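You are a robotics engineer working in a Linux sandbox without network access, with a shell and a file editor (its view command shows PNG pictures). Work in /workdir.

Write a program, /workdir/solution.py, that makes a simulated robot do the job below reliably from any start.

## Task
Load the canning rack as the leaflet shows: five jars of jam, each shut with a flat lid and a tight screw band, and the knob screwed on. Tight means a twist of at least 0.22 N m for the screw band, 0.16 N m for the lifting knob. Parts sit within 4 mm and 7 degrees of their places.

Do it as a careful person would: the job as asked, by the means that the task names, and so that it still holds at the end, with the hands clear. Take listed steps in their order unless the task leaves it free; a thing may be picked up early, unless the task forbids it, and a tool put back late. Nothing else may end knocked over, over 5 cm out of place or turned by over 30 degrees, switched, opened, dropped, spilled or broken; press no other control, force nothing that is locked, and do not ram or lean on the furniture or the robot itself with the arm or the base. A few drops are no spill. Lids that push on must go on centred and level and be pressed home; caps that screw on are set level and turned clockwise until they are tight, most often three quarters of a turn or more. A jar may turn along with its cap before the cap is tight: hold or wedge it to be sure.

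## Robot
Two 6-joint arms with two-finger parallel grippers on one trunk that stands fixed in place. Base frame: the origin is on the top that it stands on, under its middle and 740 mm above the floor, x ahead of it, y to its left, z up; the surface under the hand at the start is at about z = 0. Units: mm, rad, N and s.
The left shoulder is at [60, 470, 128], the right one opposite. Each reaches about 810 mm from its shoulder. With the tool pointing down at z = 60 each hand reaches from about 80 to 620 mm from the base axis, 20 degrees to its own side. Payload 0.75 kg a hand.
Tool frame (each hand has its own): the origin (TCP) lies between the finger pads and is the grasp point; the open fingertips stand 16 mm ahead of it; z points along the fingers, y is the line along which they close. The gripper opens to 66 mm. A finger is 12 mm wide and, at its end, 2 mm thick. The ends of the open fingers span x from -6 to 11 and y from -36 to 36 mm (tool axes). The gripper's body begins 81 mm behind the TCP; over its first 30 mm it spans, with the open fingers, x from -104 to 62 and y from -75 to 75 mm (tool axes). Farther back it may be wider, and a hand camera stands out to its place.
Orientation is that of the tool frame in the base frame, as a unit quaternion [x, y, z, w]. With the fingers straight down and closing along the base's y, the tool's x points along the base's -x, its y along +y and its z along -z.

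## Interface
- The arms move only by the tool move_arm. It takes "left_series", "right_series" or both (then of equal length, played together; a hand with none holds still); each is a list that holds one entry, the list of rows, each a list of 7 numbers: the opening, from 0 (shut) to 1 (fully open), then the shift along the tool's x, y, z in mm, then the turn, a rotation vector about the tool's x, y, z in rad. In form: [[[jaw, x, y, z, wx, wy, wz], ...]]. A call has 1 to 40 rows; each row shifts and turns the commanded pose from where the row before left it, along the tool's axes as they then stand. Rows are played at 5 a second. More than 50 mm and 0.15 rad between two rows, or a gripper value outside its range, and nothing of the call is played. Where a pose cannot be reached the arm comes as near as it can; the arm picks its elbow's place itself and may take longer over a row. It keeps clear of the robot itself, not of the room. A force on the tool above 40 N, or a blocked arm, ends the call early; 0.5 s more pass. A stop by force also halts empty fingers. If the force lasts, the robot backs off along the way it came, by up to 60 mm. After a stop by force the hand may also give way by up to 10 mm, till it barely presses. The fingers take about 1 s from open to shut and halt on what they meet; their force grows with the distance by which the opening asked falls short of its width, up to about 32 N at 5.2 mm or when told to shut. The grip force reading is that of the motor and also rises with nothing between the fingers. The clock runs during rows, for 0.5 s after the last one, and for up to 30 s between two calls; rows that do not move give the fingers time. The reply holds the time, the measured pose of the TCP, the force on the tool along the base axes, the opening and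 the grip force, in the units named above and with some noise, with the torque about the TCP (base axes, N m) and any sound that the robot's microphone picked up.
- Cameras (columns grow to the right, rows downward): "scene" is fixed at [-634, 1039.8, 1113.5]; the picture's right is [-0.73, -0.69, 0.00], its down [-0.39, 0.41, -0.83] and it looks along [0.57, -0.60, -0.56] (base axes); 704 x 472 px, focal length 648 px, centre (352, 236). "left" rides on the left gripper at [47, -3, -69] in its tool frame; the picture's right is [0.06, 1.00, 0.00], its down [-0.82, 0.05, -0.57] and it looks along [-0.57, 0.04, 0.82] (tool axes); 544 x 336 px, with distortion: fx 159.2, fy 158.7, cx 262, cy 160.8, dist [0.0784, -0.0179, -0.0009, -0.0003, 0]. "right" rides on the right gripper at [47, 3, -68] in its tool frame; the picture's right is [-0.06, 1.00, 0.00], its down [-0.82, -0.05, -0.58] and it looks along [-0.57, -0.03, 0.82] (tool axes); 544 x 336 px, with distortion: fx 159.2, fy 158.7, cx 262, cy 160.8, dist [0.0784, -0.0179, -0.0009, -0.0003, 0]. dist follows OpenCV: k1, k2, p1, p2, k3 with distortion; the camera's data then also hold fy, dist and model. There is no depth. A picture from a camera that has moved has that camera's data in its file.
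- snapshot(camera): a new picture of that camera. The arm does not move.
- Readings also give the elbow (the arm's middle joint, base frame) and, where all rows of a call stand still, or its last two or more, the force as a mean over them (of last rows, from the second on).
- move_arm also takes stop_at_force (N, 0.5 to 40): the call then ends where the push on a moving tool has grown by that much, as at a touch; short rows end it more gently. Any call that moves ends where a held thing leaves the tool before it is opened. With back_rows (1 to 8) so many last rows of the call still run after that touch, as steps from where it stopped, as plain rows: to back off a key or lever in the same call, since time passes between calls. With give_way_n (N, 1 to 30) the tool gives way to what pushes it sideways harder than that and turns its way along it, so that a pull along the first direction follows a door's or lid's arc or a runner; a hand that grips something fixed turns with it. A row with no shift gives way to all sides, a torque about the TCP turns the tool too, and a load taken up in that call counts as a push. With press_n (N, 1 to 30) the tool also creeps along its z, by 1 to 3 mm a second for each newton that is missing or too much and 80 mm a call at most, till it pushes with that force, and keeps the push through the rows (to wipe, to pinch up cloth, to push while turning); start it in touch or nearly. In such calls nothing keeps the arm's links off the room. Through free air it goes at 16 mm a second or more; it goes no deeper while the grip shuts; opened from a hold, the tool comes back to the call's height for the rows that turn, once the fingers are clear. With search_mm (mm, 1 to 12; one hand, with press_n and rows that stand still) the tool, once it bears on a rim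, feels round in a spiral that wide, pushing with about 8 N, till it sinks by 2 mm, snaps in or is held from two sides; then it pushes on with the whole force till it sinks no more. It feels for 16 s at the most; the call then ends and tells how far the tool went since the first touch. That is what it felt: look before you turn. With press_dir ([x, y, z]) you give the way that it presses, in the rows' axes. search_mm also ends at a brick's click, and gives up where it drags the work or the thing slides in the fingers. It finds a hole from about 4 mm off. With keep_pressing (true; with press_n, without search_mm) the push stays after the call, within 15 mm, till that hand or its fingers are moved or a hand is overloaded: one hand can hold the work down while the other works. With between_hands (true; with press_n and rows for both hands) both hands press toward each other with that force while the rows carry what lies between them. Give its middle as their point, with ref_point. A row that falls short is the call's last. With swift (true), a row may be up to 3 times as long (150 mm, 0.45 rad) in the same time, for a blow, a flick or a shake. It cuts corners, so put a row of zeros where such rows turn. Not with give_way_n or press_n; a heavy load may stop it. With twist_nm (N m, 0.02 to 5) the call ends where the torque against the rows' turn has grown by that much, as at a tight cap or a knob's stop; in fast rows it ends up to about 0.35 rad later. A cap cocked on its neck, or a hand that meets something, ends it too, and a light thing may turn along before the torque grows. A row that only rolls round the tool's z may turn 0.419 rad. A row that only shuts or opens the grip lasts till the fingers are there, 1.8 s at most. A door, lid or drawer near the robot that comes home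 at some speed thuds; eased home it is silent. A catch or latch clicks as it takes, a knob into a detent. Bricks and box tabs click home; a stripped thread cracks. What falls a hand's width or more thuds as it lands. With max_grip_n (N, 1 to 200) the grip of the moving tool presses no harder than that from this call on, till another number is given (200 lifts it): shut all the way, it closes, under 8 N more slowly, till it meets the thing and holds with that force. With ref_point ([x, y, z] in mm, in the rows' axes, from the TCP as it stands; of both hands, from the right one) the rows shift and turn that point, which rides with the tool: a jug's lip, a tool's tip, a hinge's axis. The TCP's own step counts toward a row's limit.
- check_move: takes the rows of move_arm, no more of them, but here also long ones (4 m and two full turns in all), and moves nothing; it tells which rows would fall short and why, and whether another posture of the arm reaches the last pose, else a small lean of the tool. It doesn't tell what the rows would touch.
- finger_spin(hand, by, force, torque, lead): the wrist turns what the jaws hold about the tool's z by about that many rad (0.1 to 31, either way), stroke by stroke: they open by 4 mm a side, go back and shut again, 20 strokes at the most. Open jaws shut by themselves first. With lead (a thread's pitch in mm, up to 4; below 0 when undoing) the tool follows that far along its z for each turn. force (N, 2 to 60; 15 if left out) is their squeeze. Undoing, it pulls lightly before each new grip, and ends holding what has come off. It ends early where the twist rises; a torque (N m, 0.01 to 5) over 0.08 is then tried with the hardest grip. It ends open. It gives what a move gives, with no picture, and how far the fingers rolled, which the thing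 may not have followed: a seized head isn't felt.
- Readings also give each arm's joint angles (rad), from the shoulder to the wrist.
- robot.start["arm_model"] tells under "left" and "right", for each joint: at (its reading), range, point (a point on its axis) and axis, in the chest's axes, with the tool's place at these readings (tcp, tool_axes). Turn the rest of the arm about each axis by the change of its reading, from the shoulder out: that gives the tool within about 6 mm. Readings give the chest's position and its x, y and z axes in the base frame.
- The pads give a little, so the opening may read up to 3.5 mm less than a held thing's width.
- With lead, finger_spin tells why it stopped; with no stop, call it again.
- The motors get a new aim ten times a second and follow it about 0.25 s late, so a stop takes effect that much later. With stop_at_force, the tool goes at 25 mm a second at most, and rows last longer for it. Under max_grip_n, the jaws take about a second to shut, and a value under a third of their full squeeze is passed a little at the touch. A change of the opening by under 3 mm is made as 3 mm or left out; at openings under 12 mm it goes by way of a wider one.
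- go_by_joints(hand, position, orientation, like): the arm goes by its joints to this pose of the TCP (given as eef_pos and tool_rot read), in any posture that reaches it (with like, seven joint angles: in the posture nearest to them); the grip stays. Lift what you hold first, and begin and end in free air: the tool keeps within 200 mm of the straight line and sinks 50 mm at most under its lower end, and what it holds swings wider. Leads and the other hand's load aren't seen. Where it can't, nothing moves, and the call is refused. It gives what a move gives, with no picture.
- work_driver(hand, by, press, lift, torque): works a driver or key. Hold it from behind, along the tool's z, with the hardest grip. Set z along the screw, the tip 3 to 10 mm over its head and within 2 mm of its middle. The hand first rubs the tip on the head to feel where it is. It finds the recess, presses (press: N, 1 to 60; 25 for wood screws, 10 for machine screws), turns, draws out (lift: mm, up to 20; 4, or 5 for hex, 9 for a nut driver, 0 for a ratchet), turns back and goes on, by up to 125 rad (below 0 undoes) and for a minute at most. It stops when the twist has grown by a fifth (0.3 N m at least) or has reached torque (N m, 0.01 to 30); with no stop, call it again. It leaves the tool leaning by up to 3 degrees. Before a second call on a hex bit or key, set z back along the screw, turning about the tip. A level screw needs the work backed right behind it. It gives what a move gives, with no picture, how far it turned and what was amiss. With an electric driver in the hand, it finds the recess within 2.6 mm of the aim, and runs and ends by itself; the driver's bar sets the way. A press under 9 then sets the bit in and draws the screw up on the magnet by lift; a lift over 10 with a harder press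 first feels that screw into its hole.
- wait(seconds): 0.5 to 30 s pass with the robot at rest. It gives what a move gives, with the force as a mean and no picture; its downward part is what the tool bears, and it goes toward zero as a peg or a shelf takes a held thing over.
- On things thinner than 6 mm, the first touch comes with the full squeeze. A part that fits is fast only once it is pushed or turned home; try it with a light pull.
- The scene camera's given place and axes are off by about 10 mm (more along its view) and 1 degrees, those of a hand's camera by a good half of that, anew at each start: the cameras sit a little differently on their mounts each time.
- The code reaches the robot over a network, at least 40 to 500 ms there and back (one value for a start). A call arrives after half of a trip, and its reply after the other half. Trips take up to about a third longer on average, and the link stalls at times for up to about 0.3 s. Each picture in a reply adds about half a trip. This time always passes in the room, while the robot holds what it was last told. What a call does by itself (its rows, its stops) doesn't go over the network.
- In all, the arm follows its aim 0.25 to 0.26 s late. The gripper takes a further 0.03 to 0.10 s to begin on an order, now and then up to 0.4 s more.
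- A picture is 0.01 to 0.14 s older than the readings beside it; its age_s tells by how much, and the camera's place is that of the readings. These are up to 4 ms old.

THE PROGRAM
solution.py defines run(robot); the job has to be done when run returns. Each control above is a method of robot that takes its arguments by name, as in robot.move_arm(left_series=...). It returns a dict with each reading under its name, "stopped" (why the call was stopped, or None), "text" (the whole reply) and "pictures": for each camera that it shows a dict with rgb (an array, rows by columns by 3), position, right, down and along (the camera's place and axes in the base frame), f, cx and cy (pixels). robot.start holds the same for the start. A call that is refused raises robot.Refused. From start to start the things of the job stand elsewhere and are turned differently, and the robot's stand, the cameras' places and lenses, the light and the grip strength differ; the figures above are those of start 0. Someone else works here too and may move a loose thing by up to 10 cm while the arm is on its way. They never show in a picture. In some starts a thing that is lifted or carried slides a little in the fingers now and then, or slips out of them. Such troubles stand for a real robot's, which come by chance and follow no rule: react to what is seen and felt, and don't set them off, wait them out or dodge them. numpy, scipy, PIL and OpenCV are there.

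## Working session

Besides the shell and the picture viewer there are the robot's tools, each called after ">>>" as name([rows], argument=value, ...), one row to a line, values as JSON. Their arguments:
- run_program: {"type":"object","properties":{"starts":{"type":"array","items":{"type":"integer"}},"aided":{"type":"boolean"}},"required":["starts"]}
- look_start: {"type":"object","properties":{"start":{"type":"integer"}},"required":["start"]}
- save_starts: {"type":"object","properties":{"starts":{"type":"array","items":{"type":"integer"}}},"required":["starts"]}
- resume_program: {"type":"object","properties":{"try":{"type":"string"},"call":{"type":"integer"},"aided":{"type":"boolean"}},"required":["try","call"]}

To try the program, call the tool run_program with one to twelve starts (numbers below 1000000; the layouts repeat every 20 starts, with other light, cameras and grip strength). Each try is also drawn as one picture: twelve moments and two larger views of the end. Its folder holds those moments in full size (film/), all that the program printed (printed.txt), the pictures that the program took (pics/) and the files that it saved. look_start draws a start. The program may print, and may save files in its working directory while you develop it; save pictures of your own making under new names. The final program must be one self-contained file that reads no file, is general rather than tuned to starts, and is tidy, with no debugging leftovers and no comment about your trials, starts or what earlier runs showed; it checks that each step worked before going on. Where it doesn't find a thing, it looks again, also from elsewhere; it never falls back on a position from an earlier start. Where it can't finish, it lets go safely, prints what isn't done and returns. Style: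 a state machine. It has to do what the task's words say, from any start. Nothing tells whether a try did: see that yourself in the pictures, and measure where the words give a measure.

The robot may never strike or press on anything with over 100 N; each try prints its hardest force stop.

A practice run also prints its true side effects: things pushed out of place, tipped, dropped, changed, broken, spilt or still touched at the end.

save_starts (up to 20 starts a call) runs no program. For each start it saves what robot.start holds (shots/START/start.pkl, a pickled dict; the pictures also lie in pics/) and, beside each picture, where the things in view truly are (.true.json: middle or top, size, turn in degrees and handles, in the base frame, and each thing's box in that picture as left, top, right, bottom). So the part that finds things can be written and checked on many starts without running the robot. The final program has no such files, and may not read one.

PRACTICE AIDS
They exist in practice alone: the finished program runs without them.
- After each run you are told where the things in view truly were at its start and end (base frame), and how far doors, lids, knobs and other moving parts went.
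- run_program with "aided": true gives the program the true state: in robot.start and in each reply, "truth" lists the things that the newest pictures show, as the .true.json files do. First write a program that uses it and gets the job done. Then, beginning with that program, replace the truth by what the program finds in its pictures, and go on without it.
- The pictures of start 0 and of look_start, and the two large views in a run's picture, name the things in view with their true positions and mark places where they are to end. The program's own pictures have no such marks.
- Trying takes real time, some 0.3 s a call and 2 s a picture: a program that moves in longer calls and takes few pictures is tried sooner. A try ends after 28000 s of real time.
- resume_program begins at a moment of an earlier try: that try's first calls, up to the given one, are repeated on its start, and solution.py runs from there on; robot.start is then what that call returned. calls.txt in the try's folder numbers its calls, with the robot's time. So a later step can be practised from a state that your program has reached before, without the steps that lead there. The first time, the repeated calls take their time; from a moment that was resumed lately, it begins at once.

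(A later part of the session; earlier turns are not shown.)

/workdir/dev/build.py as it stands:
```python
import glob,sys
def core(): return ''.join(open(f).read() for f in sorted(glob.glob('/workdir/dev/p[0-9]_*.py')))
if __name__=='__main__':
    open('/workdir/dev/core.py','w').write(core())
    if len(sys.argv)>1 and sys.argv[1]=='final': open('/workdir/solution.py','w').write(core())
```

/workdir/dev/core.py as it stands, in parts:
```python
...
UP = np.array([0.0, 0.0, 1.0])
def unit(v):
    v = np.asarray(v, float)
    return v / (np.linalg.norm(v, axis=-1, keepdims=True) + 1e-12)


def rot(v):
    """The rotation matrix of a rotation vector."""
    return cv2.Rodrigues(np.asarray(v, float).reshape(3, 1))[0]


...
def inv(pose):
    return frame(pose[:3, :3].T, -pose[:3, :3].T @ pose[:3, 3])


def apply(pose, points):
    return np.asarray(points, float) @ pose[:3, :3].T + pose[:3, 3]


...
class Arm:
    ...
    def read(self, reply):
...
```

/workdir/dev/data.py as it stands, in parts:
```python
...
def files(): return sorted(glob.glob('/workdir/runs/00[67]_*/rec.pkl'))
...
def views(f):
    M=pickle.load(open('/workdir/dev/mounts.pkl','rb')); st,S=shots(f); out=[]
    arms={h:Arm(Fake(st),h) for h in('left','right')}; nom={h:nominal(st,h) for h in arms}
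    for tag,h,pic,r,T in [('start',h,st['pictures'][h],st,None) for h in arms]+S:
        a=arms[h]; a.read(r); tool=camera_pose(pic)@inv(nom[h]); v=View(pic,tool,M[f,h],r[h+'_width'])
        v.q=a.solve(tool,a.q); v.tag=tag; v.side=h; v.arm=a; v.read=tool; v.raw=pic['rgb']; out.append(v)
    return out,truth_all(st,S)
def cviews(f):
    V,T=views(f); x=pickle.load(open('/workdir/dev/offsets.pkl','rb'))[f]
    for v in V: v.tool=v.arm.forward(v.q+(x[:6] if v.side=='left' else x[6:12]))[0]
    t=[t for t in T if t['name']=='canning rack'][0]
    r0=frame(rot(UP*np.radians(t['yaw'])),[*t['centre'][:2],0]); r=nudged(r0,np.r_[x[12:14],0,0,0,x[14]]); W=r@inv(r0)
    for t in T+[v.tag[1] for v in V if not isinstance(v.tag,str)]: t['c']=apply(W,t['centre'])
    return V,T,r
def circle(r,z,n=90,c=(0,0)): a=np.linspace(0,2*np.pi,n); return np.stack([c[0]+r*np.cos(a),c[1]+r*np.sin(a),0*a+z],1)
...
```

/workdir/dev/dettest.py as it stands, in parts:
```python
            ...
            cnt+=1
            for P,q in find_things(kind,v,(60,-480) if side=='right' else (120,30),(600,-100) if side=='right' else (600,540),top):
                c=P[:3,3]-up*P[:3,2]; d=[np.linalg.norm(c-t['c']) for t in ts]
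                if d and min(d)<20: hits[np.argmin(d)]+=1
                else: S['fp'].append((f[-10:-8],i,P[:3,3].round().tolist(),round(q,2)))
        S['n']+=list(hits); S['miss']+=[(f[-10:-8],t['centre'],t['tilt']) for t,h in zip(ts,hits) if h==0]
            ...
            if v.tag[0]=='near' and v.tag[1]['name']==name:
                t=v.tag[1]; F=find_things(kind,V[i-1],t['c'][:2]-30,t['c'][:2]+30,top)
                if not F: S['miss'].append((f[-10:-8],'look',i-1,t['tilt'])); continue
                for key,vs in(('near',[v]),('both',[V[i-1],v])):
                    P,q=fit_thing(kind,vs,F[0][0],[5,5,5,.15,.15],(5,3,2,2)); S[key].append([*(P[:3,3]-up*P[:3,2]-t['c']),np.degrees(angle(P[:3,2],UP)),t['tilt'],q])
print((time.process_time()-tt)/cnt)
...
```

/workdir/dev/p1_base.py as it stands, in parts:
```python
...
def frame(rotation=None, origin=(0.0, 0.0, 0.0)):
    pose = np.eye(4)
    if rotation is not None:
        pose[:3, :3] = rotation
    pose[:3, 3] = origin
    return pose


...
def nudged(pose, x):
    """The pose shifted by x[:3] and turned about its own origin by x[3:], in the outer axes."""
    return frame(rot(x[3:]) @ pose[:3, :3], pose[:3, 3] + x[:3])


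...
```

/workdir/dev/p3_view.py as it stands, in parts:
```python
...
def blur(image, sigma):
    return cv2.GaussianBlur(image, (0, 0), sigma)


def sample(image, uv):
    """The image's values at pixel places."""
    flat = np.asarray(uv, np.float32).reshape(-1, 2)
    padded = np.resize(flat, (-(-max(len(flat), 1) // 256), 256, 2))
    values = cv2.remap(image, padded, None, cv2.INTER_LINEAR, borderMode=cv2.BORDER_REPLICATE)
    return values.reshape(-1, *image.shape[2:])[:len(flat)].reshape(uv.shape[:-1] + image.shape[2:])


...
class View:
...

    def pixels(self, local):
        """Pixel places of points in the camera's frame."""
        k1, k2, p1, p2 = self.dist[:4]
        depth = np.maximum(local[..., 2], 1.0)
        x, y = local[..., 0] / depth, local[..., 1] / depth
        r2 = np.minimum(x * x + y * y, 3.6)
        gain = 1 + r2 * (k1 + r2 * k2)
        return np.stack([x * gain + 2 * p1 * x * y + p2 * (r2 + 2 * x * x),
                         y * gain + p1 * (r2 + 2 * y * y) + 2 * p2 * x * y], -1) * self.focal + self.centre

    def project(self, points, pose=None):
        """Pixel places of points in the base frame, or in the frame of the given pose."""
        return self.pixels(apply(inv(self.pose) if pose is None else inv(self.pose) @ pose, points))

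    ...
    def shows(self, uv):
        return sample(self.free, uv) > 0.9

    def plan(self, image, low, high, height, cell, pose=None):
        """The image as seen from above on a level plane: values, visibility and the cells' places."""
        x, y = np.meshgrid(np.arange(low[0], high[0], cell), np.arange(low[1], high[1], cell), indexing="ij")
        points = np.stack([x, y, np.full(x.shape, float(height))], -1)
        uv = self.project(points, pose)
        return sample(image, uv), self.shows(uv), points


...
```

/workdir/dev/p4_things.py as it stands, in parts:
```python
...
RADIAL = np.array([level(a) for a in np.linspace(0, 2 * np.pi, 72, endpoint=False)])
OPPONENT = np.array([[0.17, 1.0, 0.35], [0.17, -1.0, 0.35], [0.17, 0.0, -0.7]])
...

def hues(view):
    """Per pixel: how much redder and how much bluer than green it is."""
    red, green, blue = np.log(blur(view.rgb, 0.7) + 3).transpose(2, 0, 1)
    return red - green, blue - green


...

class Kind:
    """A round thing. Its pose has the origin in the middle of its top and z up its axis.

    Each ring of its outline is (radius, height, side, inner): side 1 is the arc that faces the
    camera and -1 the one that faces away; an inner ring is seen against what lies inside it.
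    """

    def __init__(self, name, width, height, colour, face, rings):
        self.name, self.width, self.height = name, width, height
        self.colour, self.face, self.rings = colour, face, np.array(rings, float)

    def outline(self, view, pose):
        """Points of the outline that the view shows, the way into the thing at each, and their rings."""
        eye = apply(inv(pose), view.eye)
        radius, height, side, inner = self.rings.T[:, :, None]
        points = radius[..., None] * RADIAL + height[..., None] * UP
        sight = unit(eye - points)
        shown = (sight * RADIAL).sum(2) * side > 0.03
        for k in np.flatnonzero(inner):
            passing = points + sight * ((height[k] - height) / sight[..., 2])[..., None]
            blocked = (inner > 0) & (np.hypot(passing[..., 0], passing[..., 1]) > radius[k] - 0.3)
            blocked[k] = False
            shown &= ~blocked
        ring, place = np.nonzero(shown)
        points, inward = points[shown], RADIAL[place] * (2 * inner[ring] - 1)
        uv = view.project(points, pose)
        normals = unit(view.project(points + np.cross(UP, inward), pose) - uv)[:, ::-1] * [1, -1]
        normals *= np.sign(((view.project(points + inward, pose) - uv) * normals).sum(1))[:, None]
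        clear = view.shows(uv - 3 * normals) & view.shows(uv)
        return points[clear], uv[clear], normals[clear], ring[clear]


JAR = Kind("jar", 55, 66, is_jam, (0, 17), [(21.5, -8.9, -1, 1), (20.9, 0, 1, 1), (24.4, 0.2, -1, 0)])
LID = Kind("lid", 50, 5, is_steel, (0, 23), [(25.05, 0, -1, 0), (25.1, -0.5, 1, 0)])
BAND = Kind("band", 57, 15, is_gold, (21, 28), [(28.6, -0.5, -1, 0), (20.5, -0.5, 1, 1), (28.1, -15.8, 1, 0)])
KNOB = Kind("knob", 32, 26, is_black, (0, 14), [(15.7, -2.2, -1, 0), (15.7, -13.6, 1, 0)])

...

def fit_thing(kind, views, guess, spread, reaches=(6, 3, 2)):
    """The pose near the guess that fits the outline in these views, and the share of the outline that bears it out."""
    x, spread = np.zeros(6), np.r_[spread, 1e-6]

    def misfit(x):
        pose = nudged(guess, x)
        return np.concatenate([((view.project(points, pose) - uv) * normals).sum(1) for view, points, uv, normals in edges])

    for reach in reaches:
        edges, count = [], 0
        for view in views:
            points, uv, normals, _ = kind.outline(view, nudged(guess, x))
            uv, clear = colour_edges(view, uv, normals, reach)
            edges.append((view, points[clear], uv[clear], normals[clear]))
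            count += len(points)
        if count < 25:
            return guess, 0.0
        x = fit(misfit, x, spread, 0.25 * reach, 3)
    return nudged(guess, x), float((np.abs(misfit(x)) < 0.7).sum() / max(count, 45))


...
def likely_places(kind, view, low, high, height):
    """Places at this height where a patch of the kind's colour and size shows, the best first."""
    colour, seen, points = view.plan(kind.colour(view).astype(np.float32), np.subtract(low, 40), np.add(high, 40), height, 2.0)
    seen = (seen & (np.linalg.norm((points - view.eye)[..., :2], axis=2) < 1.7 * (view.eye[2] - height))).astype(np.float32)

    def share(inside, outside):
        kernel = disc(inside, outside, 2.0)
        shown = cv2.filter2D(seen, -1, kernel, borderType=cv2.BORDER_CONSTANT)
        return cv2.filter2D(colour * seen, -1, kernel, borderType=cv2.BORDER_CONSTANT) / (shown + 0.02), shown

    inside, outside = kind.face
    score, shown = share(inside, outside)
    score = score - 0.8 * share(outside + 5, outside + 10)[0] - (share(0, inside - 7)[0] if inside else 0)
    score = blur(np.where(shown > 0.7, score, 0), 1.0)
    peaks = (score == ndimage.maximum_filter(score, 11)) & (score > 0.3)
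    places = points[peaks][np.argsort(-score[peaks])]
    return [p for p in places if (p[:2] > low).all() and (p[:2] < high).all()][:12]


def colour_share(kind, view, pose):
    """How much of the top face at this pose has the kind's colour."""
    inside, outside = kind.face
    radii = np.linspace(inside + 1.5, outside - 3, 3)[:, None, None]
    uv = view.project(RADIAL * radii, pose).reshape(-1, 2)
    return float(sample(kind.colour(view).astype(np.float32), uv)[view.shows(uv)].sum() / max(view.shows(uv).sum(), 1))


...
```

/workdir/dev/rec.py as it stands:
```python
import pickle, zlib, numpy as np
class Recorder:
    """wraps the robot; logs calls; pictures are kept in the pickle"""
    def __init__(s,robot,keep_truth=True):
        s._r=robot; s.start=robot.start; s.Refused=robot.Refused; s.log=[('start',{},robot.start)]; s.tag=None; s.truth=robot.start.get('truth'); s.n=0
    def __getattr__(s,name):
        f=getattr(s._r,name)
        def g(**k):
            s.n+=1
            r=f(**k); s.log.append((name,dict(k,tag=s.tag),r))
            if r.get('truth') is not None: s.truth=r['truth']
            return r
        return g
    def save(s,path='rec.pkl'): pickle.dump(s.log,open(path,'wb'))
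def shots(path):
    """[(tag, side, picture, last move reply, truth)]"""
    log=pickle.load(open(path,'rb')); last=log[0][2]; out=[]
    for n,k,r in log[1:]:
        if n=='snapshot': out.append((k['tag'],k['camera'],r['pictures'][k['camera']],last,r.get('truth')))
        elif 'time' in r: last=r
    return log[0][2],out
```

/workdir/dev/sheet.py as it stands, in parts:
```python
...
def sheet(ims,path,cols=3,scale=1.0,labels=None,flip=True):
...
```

View /workdir/v/a.png

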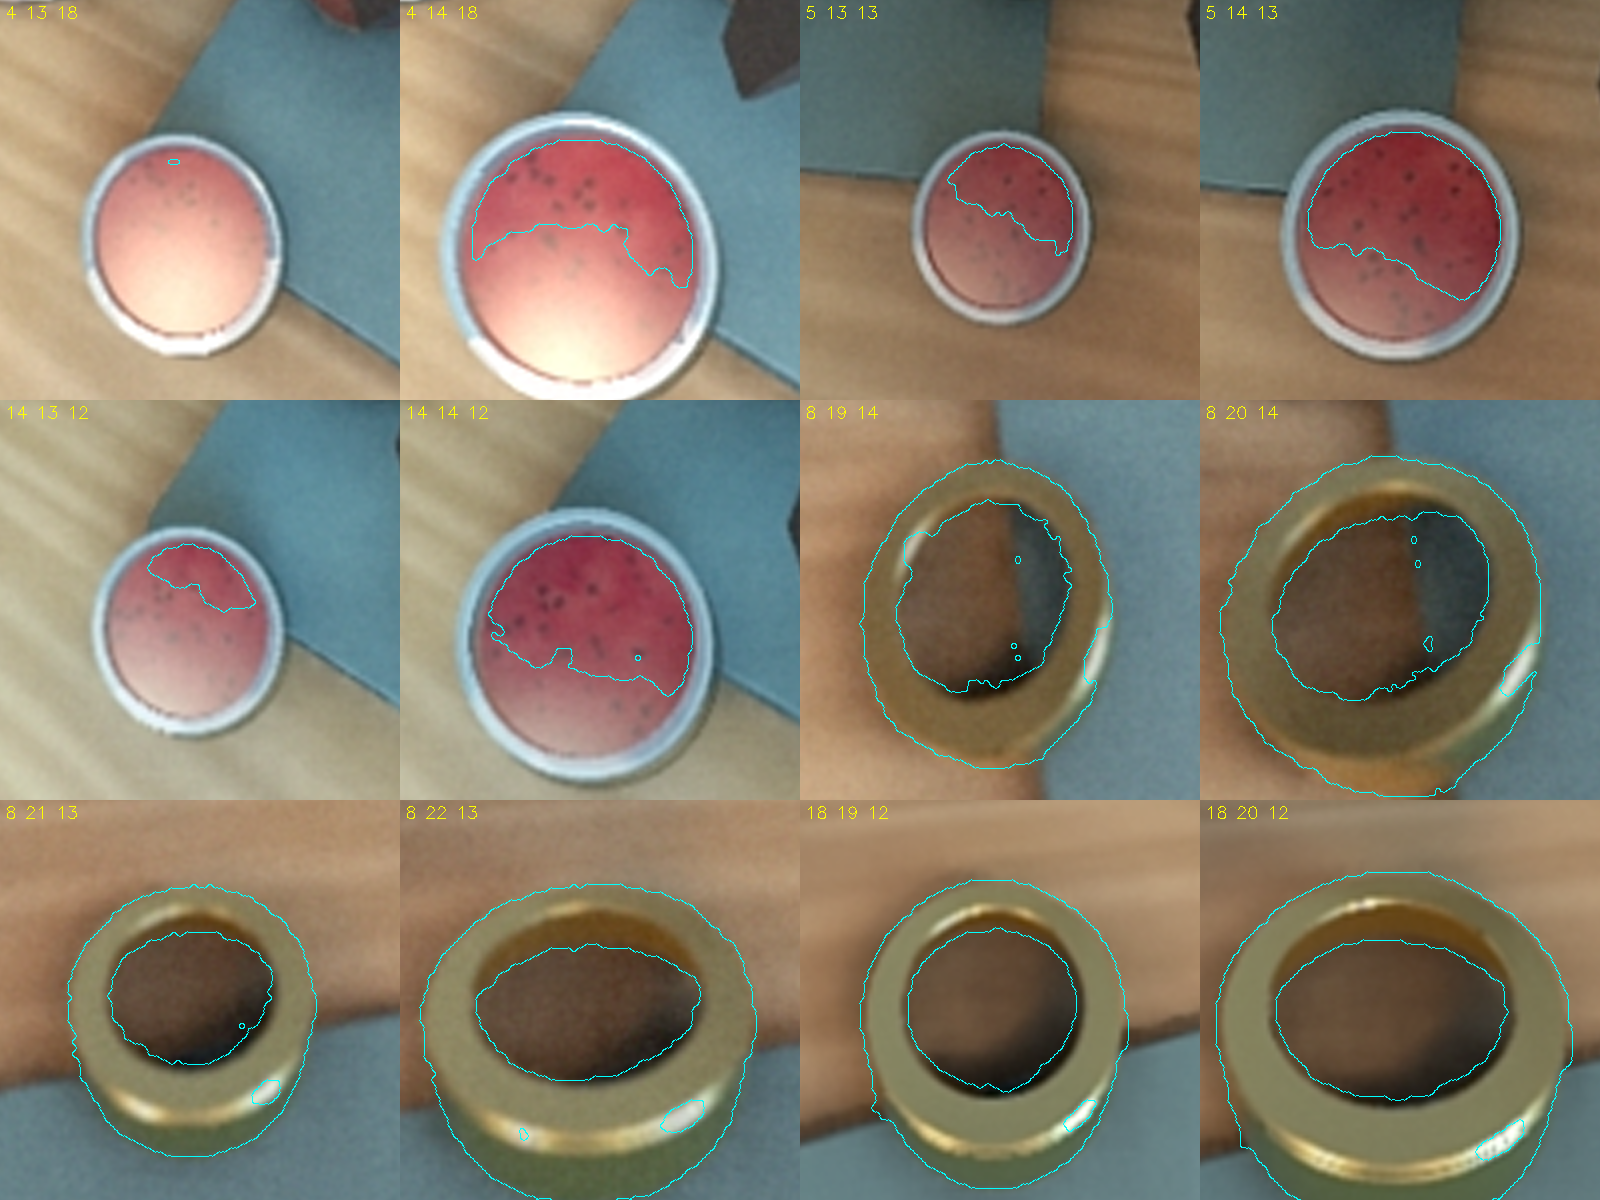

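```bash
cd /workdir; python3 - <<'E'
s=open('dev/p4_things.py').read()
a=s.index('def hues'); b=s.index('class Kind')
s=s[:a]+s[b:]
s=s.replace('is_jam, (0','"jam", (0').replace('is_steel, (0','"steel", (0').replace('is_gold, (21','"gold", (21').replace('is_black, (0','"black", (0')
s=s.replace("kind.colour(view).astype(np.float32)","view.colours[kind.colour]")
s=s.replace("return points[clear], uv[clear], normals[clear], ring[clear]","return points[clear], uv[clear], normals[clear], self.rings[ring[clear], 4]")
s=s.replace("radius, height, side, inner = self.rings.T[:, :, None]","radius, height, side, inner, _ = self.rings.T[:, :, None]")
s=s.replace("""    Each ring of its outline is (radius, height, side, inner): side 1 is the arc that faces the
    camera and -1 the one that faces away; an inner ring is seen against what lies inside it.""","""    Each ring of its outline is (radius, height, side, inner, tint). Side 1 is the arc toward the
    camera and -1 the far one; an inner ring is seen against what lies inside it; tint is 1 where the
    kind's colour is on the thing's own side of the ring and -1 where it is on the other.""")
s=s.replace("the way into the thing at each, and their rings.","their pixels, the way into the thing and their tints.")
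s=s.replace("[(21.5, -8.9, -1, 1), (20.9, 0, 1, 1), (24.4, 0.2, -1, 0)]","[(21.5, -8.9, -1, 1, -1), (20.9, 0, 1, 1, -1), (24.4, 0.2, -1, 0, 0)]")
s=s.replace("[(25.05, 0, -1, 0), (25.1, -0.5, 1, 0)]","[(25.05, 0, -1, 0, 1), (25.1, -0.5, 1, 0, 1)]")
s=s.replace("[(28.6, -0.5, -1, 0), (20.5, -0.5, 1, 1), (28.1, -15.8, 1, 0)]","[(28.6, -0.5, -1, 0, 1), (20.5, -0.5, 1, 1, 1), (28.1, -15.8, 1, 0, 1)]")
s=s.replace("[(15.7, -2.2, -1, 0), (15.7, -13.6, 1, 0)]","[(15.7, -2.2, -1, 0, 1), (15.7, -13.6, 1, 0, 1)]")
s=s.replace('''def fit_thing(kind, views, guess, spread, reaches=(6, 3, 2)):
    """The pose near the guess that fits the outline in these views, and the share of the outline that bears it out."""
    x, spread = np.zeros(6), np.r_[spread, 1e-6]
''','''def search_outline(kind, views, guess, spread):
    """The nudge of the guess, out of many random ones, that lays the outline on the strongest edges."""
    draws, middle, scatter = np.random.default_rng(0), np.zeros(6), np.diag(spread ** 2)
    for gap in (4.0, 3.0, 2.5, 2.0, 1.5):
        tries = draws.multivariate_normal(middle, scatter, 250)
        turns = Rotation.from_rotvec(tries[:, 3:]).as_matrix() @ guess[:3, :3]
        scores = -0.004 * ((tries / spread) ** 2).sum(1)
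        for view in views:
            points, _, normals, tints = kind.outline(view, nudged(guess, middle))
            uv = view.project(points @ turns.transpose(0, 2, 1) + (guess[:3, 3] + tries[:, :3])[:, None])
            within, without = uv + gap * normals, uv - gap * normals
            contrast = np.linalg.norm((sample(view.rgb, within) - sample(view.rgb, without)) @ OPPONENT, axis=2)
            colour = view.colours[kind.colour]
            marks = contrast / (contrast + 20) + 0.5 * tints * (sample(colour, within) - sample(colour, without))
            scores += marks.sum(1) / max(len(points), 20) / len(views)
        best = tries[np.argsort(-scores)[:20]]
        middle, scatter = best.mean(0), 1.5 * np.cov(best.T) + np.diag((0.04 * spread) ** 2)
    return middle


def fit_thing(kind, views, guess, spread, search=True):
    """The pose near the guess that fits the outline in these views, and the share of the outline that bears it out."""
    spread = np.r_[spread, 1e-6]
    x = search_outline(kind, views, guess, spread) if search else np.zeros(6)
''').replace("for reach in reaches:","for reach in (3, 2, 1.5):")
a=s.index('def colour_share')
s=s[:a]+'''def share_of(view, colour, pose, radii):
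    """How much of these circles round the pose's origin has the colour, of what the view shows of them."""
    uv = view.project(RADIAL * np.reshape(radii, (-1, 1, 1)), pose).reshape(-1, 2)
    shown = view.shows(uv)
    return float(sample(view.colours[colour], uv)[shown].sum() / max(shown.sum(), 1))


def face_share(kind, view, pose):
    inside, outside = kind.face
    return share_of(view, kind.colour, pose, np.linspace(inside + 1.5, outside - 3, 3))


def find_things(kind, view, low, high):
    """The things of a kind that the view shows standing in a stretch of the table: (pose, quality) each."""
    found = []
    for place in likely_places(kind, view, low, high, kind.top):
        if any(np.linalg.norm(pose[:3, 3] - place) < 0.6 * kind.width for pose, _ in found):
            continue
        pose, quality = fit_thing(kind, [view], frame(origin=place), [4, 4, 3, kind.slant, kind.slant])
        clear = share_of(view, "table", frame(origin=pose[:3, 3]), kind.width / 2 + np.array([10, 18]))
        if quality > 0.6 and abs(pose[2, 3] - kind.top) < 14 and face_share(kind, view, pose) > 0.4 and clear > 0.35:
            found.append((pose, quality))
    return found
'''
s=s.replace("def __init__(self, name, width, height, colour, face, rings):\n        self.name, self.width, self.height = name, width, height","def __init__(self, name, width, height, top, slant, colour, face, rings):\n        self.name, self.width, self.height, self.top, self.slant = name, width, height, top, slant")
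s=s.replace('"jar", 55, 66,','"jar", 55, 66, 72, 0.17,').replace('"lid", 50, 5,','"lid", 50, 5, 19, 0.05,').replace('"band", 57, 15,','"band", 57, 15, 21, 0.15,').replace('"knob", 32, 26,','"knob", 32, 26, 30, 0.05,')
open('dev/p4_things.py','w').write(s)
s=open('dev/p3_view.py').read()
s=s.replace('''    def pixels(self, local):''','''    @cached_property
    def colours(self):
        """For each colour of the job, 1 at the pixels that have it."""
        red, green, blue = np.log(blur(self.rgb, 0.7) + 3).transpose(2, 0, 1)
        red, blue = red - green, blue - green
        wood = (red > 0.0) & (red < 0.6) & (blue < -0.14) & (red + blue > -0.25)
        teal = (red < -0.13) & (red + blue < -0.1) & (blue > -0.16)
        dark = self.grey < 0.58 * np.percentile(self.grey[self.free > 0], 40)
        masks = {"jam": (red > 0.3) & (red + blue > 0.27),
                 "steel": (red + blue > -0.07) & (red < 0.22) & (blue > -0.14) & (self.grey > 50),
                 "gold": (blue < -0.16) & (red + blue < -0.16),
                 "black": dark & (red + blue > -0.1) & (red < 0.3),
                 "wood": wood, "teal": teal, "table": wood | teal}
        return {name: blur(mask.astype(np.float32), 0.7) for name, mask in masks.items()}

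    def pixels(self, local):''',1)
open('dev/p3_view.py','w').write(s)
s=open('dev/p1_base.py').read()
s='from functools import cached_property\n\n'+s
open('dev/p1_base.py','w').write(s)
s=open('dev/dettest.py').read()
s=s.replace("(600,540),top)","(600,540))").replace("+30,top)","+30)").replace("[5,5,5,.15,.15],(5,3,2,2))","[3,3,3,.1,.1])")
s=s.replace("                else: S['fp']","                elif ts: S['fp']")
open('dev/dettest.py','w').write(s)
E
python3 dev/build.py;python3 dev/dettest.py
```

```text
0.17077491345454546
canning jar hits [ 0  2  8 24 46 20] miss [('24', 'look', 13, 18)] 
 fp 12 [('20', 7, [353.0, -220.0, 72.0], 0.62), ('21', 8, [388.0, -219.0, 75.0], 0.63), ('21', 8, [215.0, -273.0, 72.0], 0.64), ('22', 10, [364.0, -367.0, 72.0], 0.62), ('25', 1, [439.0, -237.0, 73.0], 0.61), ('25', 10, [420.0, -254.0, 73.0], 0.63), ('26', 10, [411.0, -264.0, 77.0], 0.62), ('28', 1, [440.0, -230.0, 73.0], 0.69), ('33', 1, [439.0, -254.0, 72.0], 0.72), ('34', 8, [312.0, -217.0, 72.0], 0.67), ('35', 8, [323.0, -186.0, 72.0], 0.73), ('37', 1, [426.0, -205.0, 73.0], 0.61)]
   near z mean 0.65 sd 1.00 tilt err up [1.12 2.44 3.43] tilted [ 0.3  1.   4.1  1.1  0.4  0.5  0.  -1.2 -0.   1.6  0.4  1.4  1.9] q [0.72 0.9  0.94]
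   both z mean 0.55 sd 1.05 tilt err up [1.45 3.13 5.07] tilted [ 0.8  1.3  1.8 -0.4  0.8  1.1 -0.5 -1.4  0.6  2.   0.5  2.8  2.3] q [0.65 0.84 0.9 ]
flat lid hits [ 0  1 16 19 47 17] miss [] 
 fp 2 [('22', 0, [568.0, 103.0, 21.0], 0.66), ('23', 2, [543.0, 164.0, 22.0], 0.64)]
   near z mean 0.38 sd 0.54 tilt err up [0.63 1.12 1.37] tilted [] q [0.81 0.87 0.98]
   both z mean 0.60 sd 0.71 tilt err up [0.75 1.21 1.41] tilted [] q [0.83 0.92 0.97]
screw band hits [ 0  4 17 33 35 11] miss [] 
 fp 0 []
   near z mean 0.03 sd 0.76 tilt err up [0.26 0.53 0.68] tilted [-0.6  0.8  0.8  0.5 -0.7  0.1  1.   0.6  1.5  0.  -0.4  1.  -0.5  0.3 -0.5  1.3  0.3  0.1 -0.6] q [0.85 0.9  0.94]
   both z mean -0.21 sd 0.85 tilt err up [0.33 0.74 0.9 ] tilted [-0.4  0.5  0.8  0.4 -0.5  0.2  0.9  0.5  1.4 -0.   0.2  0.9 -0.4  0.1 -0.4  0.9  0.7  0.2 -0.5] q [0.78 0.86 0.92]
lifting knob hits [0 0 1 5 2 2] miss [] 
 fp 1 [('30', 8, [488.0, -323.0, 40.0], 0.79)]
   near z mean 0.84 sd 1.38 tilt err up [2.26 4.71 5.33] tilted [] q [0.88 0.89 0.93]
   both z mean 0.56 sd 1.22 tilt err up [3.51 4.08 4.22] tilted [] q [0.85 0.87 0.94]
```

```bash
cd /workdir
cat > /tmp/a.py <<'E'
import sys; sys.path.insert(0,'/workdir/dev')
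from data import *
OUT=pickle.load(open('/workdir/dev/racks.pkl','rb'))
VS=[]
for f in files()[:12]:
    V,T=views(f)
    for i,v in enumerate(V):
        if (f,i) in OUT and OUT[f,i][1]>85 and np.linalg.norm(v.eye-OUT[f,i][0][:3,3])<330: VS.append((v,OUT[f,i][0]))
print(len(VS))
ims=[]
for z in (24,28,30,32):
    acc=0;n=0
    for v,r in VS:
        for k in range(5):
            im,seen,P=v.plan(v.grey/np.median(v.grey),(20,-50),(120,50),z,.25,r@frame(rot(UP*np.radians(90+72*k)))); acc=acc+im*seen; n=n+seen
    a=acc/n; ims.append(np.clip((a-.6)*250,0,255).astype('u1'))
    def sc(p): 
        c=circle(p[1],0,90,(p[0],0)); return sample(a.astype('f4'),np.stack([(c[:,1]+50)*4,(c[:,0]-20)*4],1)).mean()
    best=max(((sc((c,R)),c,R) for c in np.arange(66,76,.25) for R in np.arange(28,34,.25))); print(z,best,[round(float(sc((best[1],best[2]+d))),2) for d in np.arange(-3,3.1,.5)])
# post: vertical slice facing the camera
acc=0;n=0
for v,r in VS:
    e=apply(inv(r),v.eye); s=unit(np.cross(UP,e)); A,Z=np.meshgrid(np.arange(-50,50,.25),np.arange(15,115,.25)); uv=v.project(A[...,None]*s+Z[...,None]*UP,r); seen=v.shows(uv)&(np.hypot(*e[:2])>e[2]-100)
    g=sample(v.rgb,uv); gr=np.linalg.norm(cv2.Sobel(g,-1,1,0),axis=2); acc=acc+np.minimum(gr,40)*seen; n=n+seen
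ims.append(np.clip(acc/n*7,0,255).astype('u1')[:,::-1])
sheet(ims[1:],'/workdir/v/a.png',cols=4)
E
python3 /tmp/a.py
```

```text
38
24 (np.float32(1.1644042), np.float64(68.75), np.float64(30.5)) [1.05, 1.07, 1.1, 1.13, 1.15, 1.16, 1.16, 1.16, 1.15, 1.13, 1.11, 1.08, 1.06]
28 (np.float32(1.3781896), np.float64(69.25), np.float64(30.75)) [0.96, 1.02, 1.1, 1.2, 1.28, 1.35, 1.38, 1.36, 1.31, 1.24, 1.16, 1.08, 1.03]
30 (np.float32(1.4041322), np.float64(69.75), np.float64(31.0)) [0.97, 1.02, 1.1, 1.2, 1.3, 1.38, 1.4, 1.37, 1.3, 1.22, 1.14, 1.08, 1.03]
32 (np.float32(1.2895968), np.float64(70.0), np.float64(31.25)) [1.03, 1.08, 1.14, 1.19, 1.24, 1.28, 1.29, 1.27, 1.24, 1.19, 1.14, 1.1, 1.07]
```

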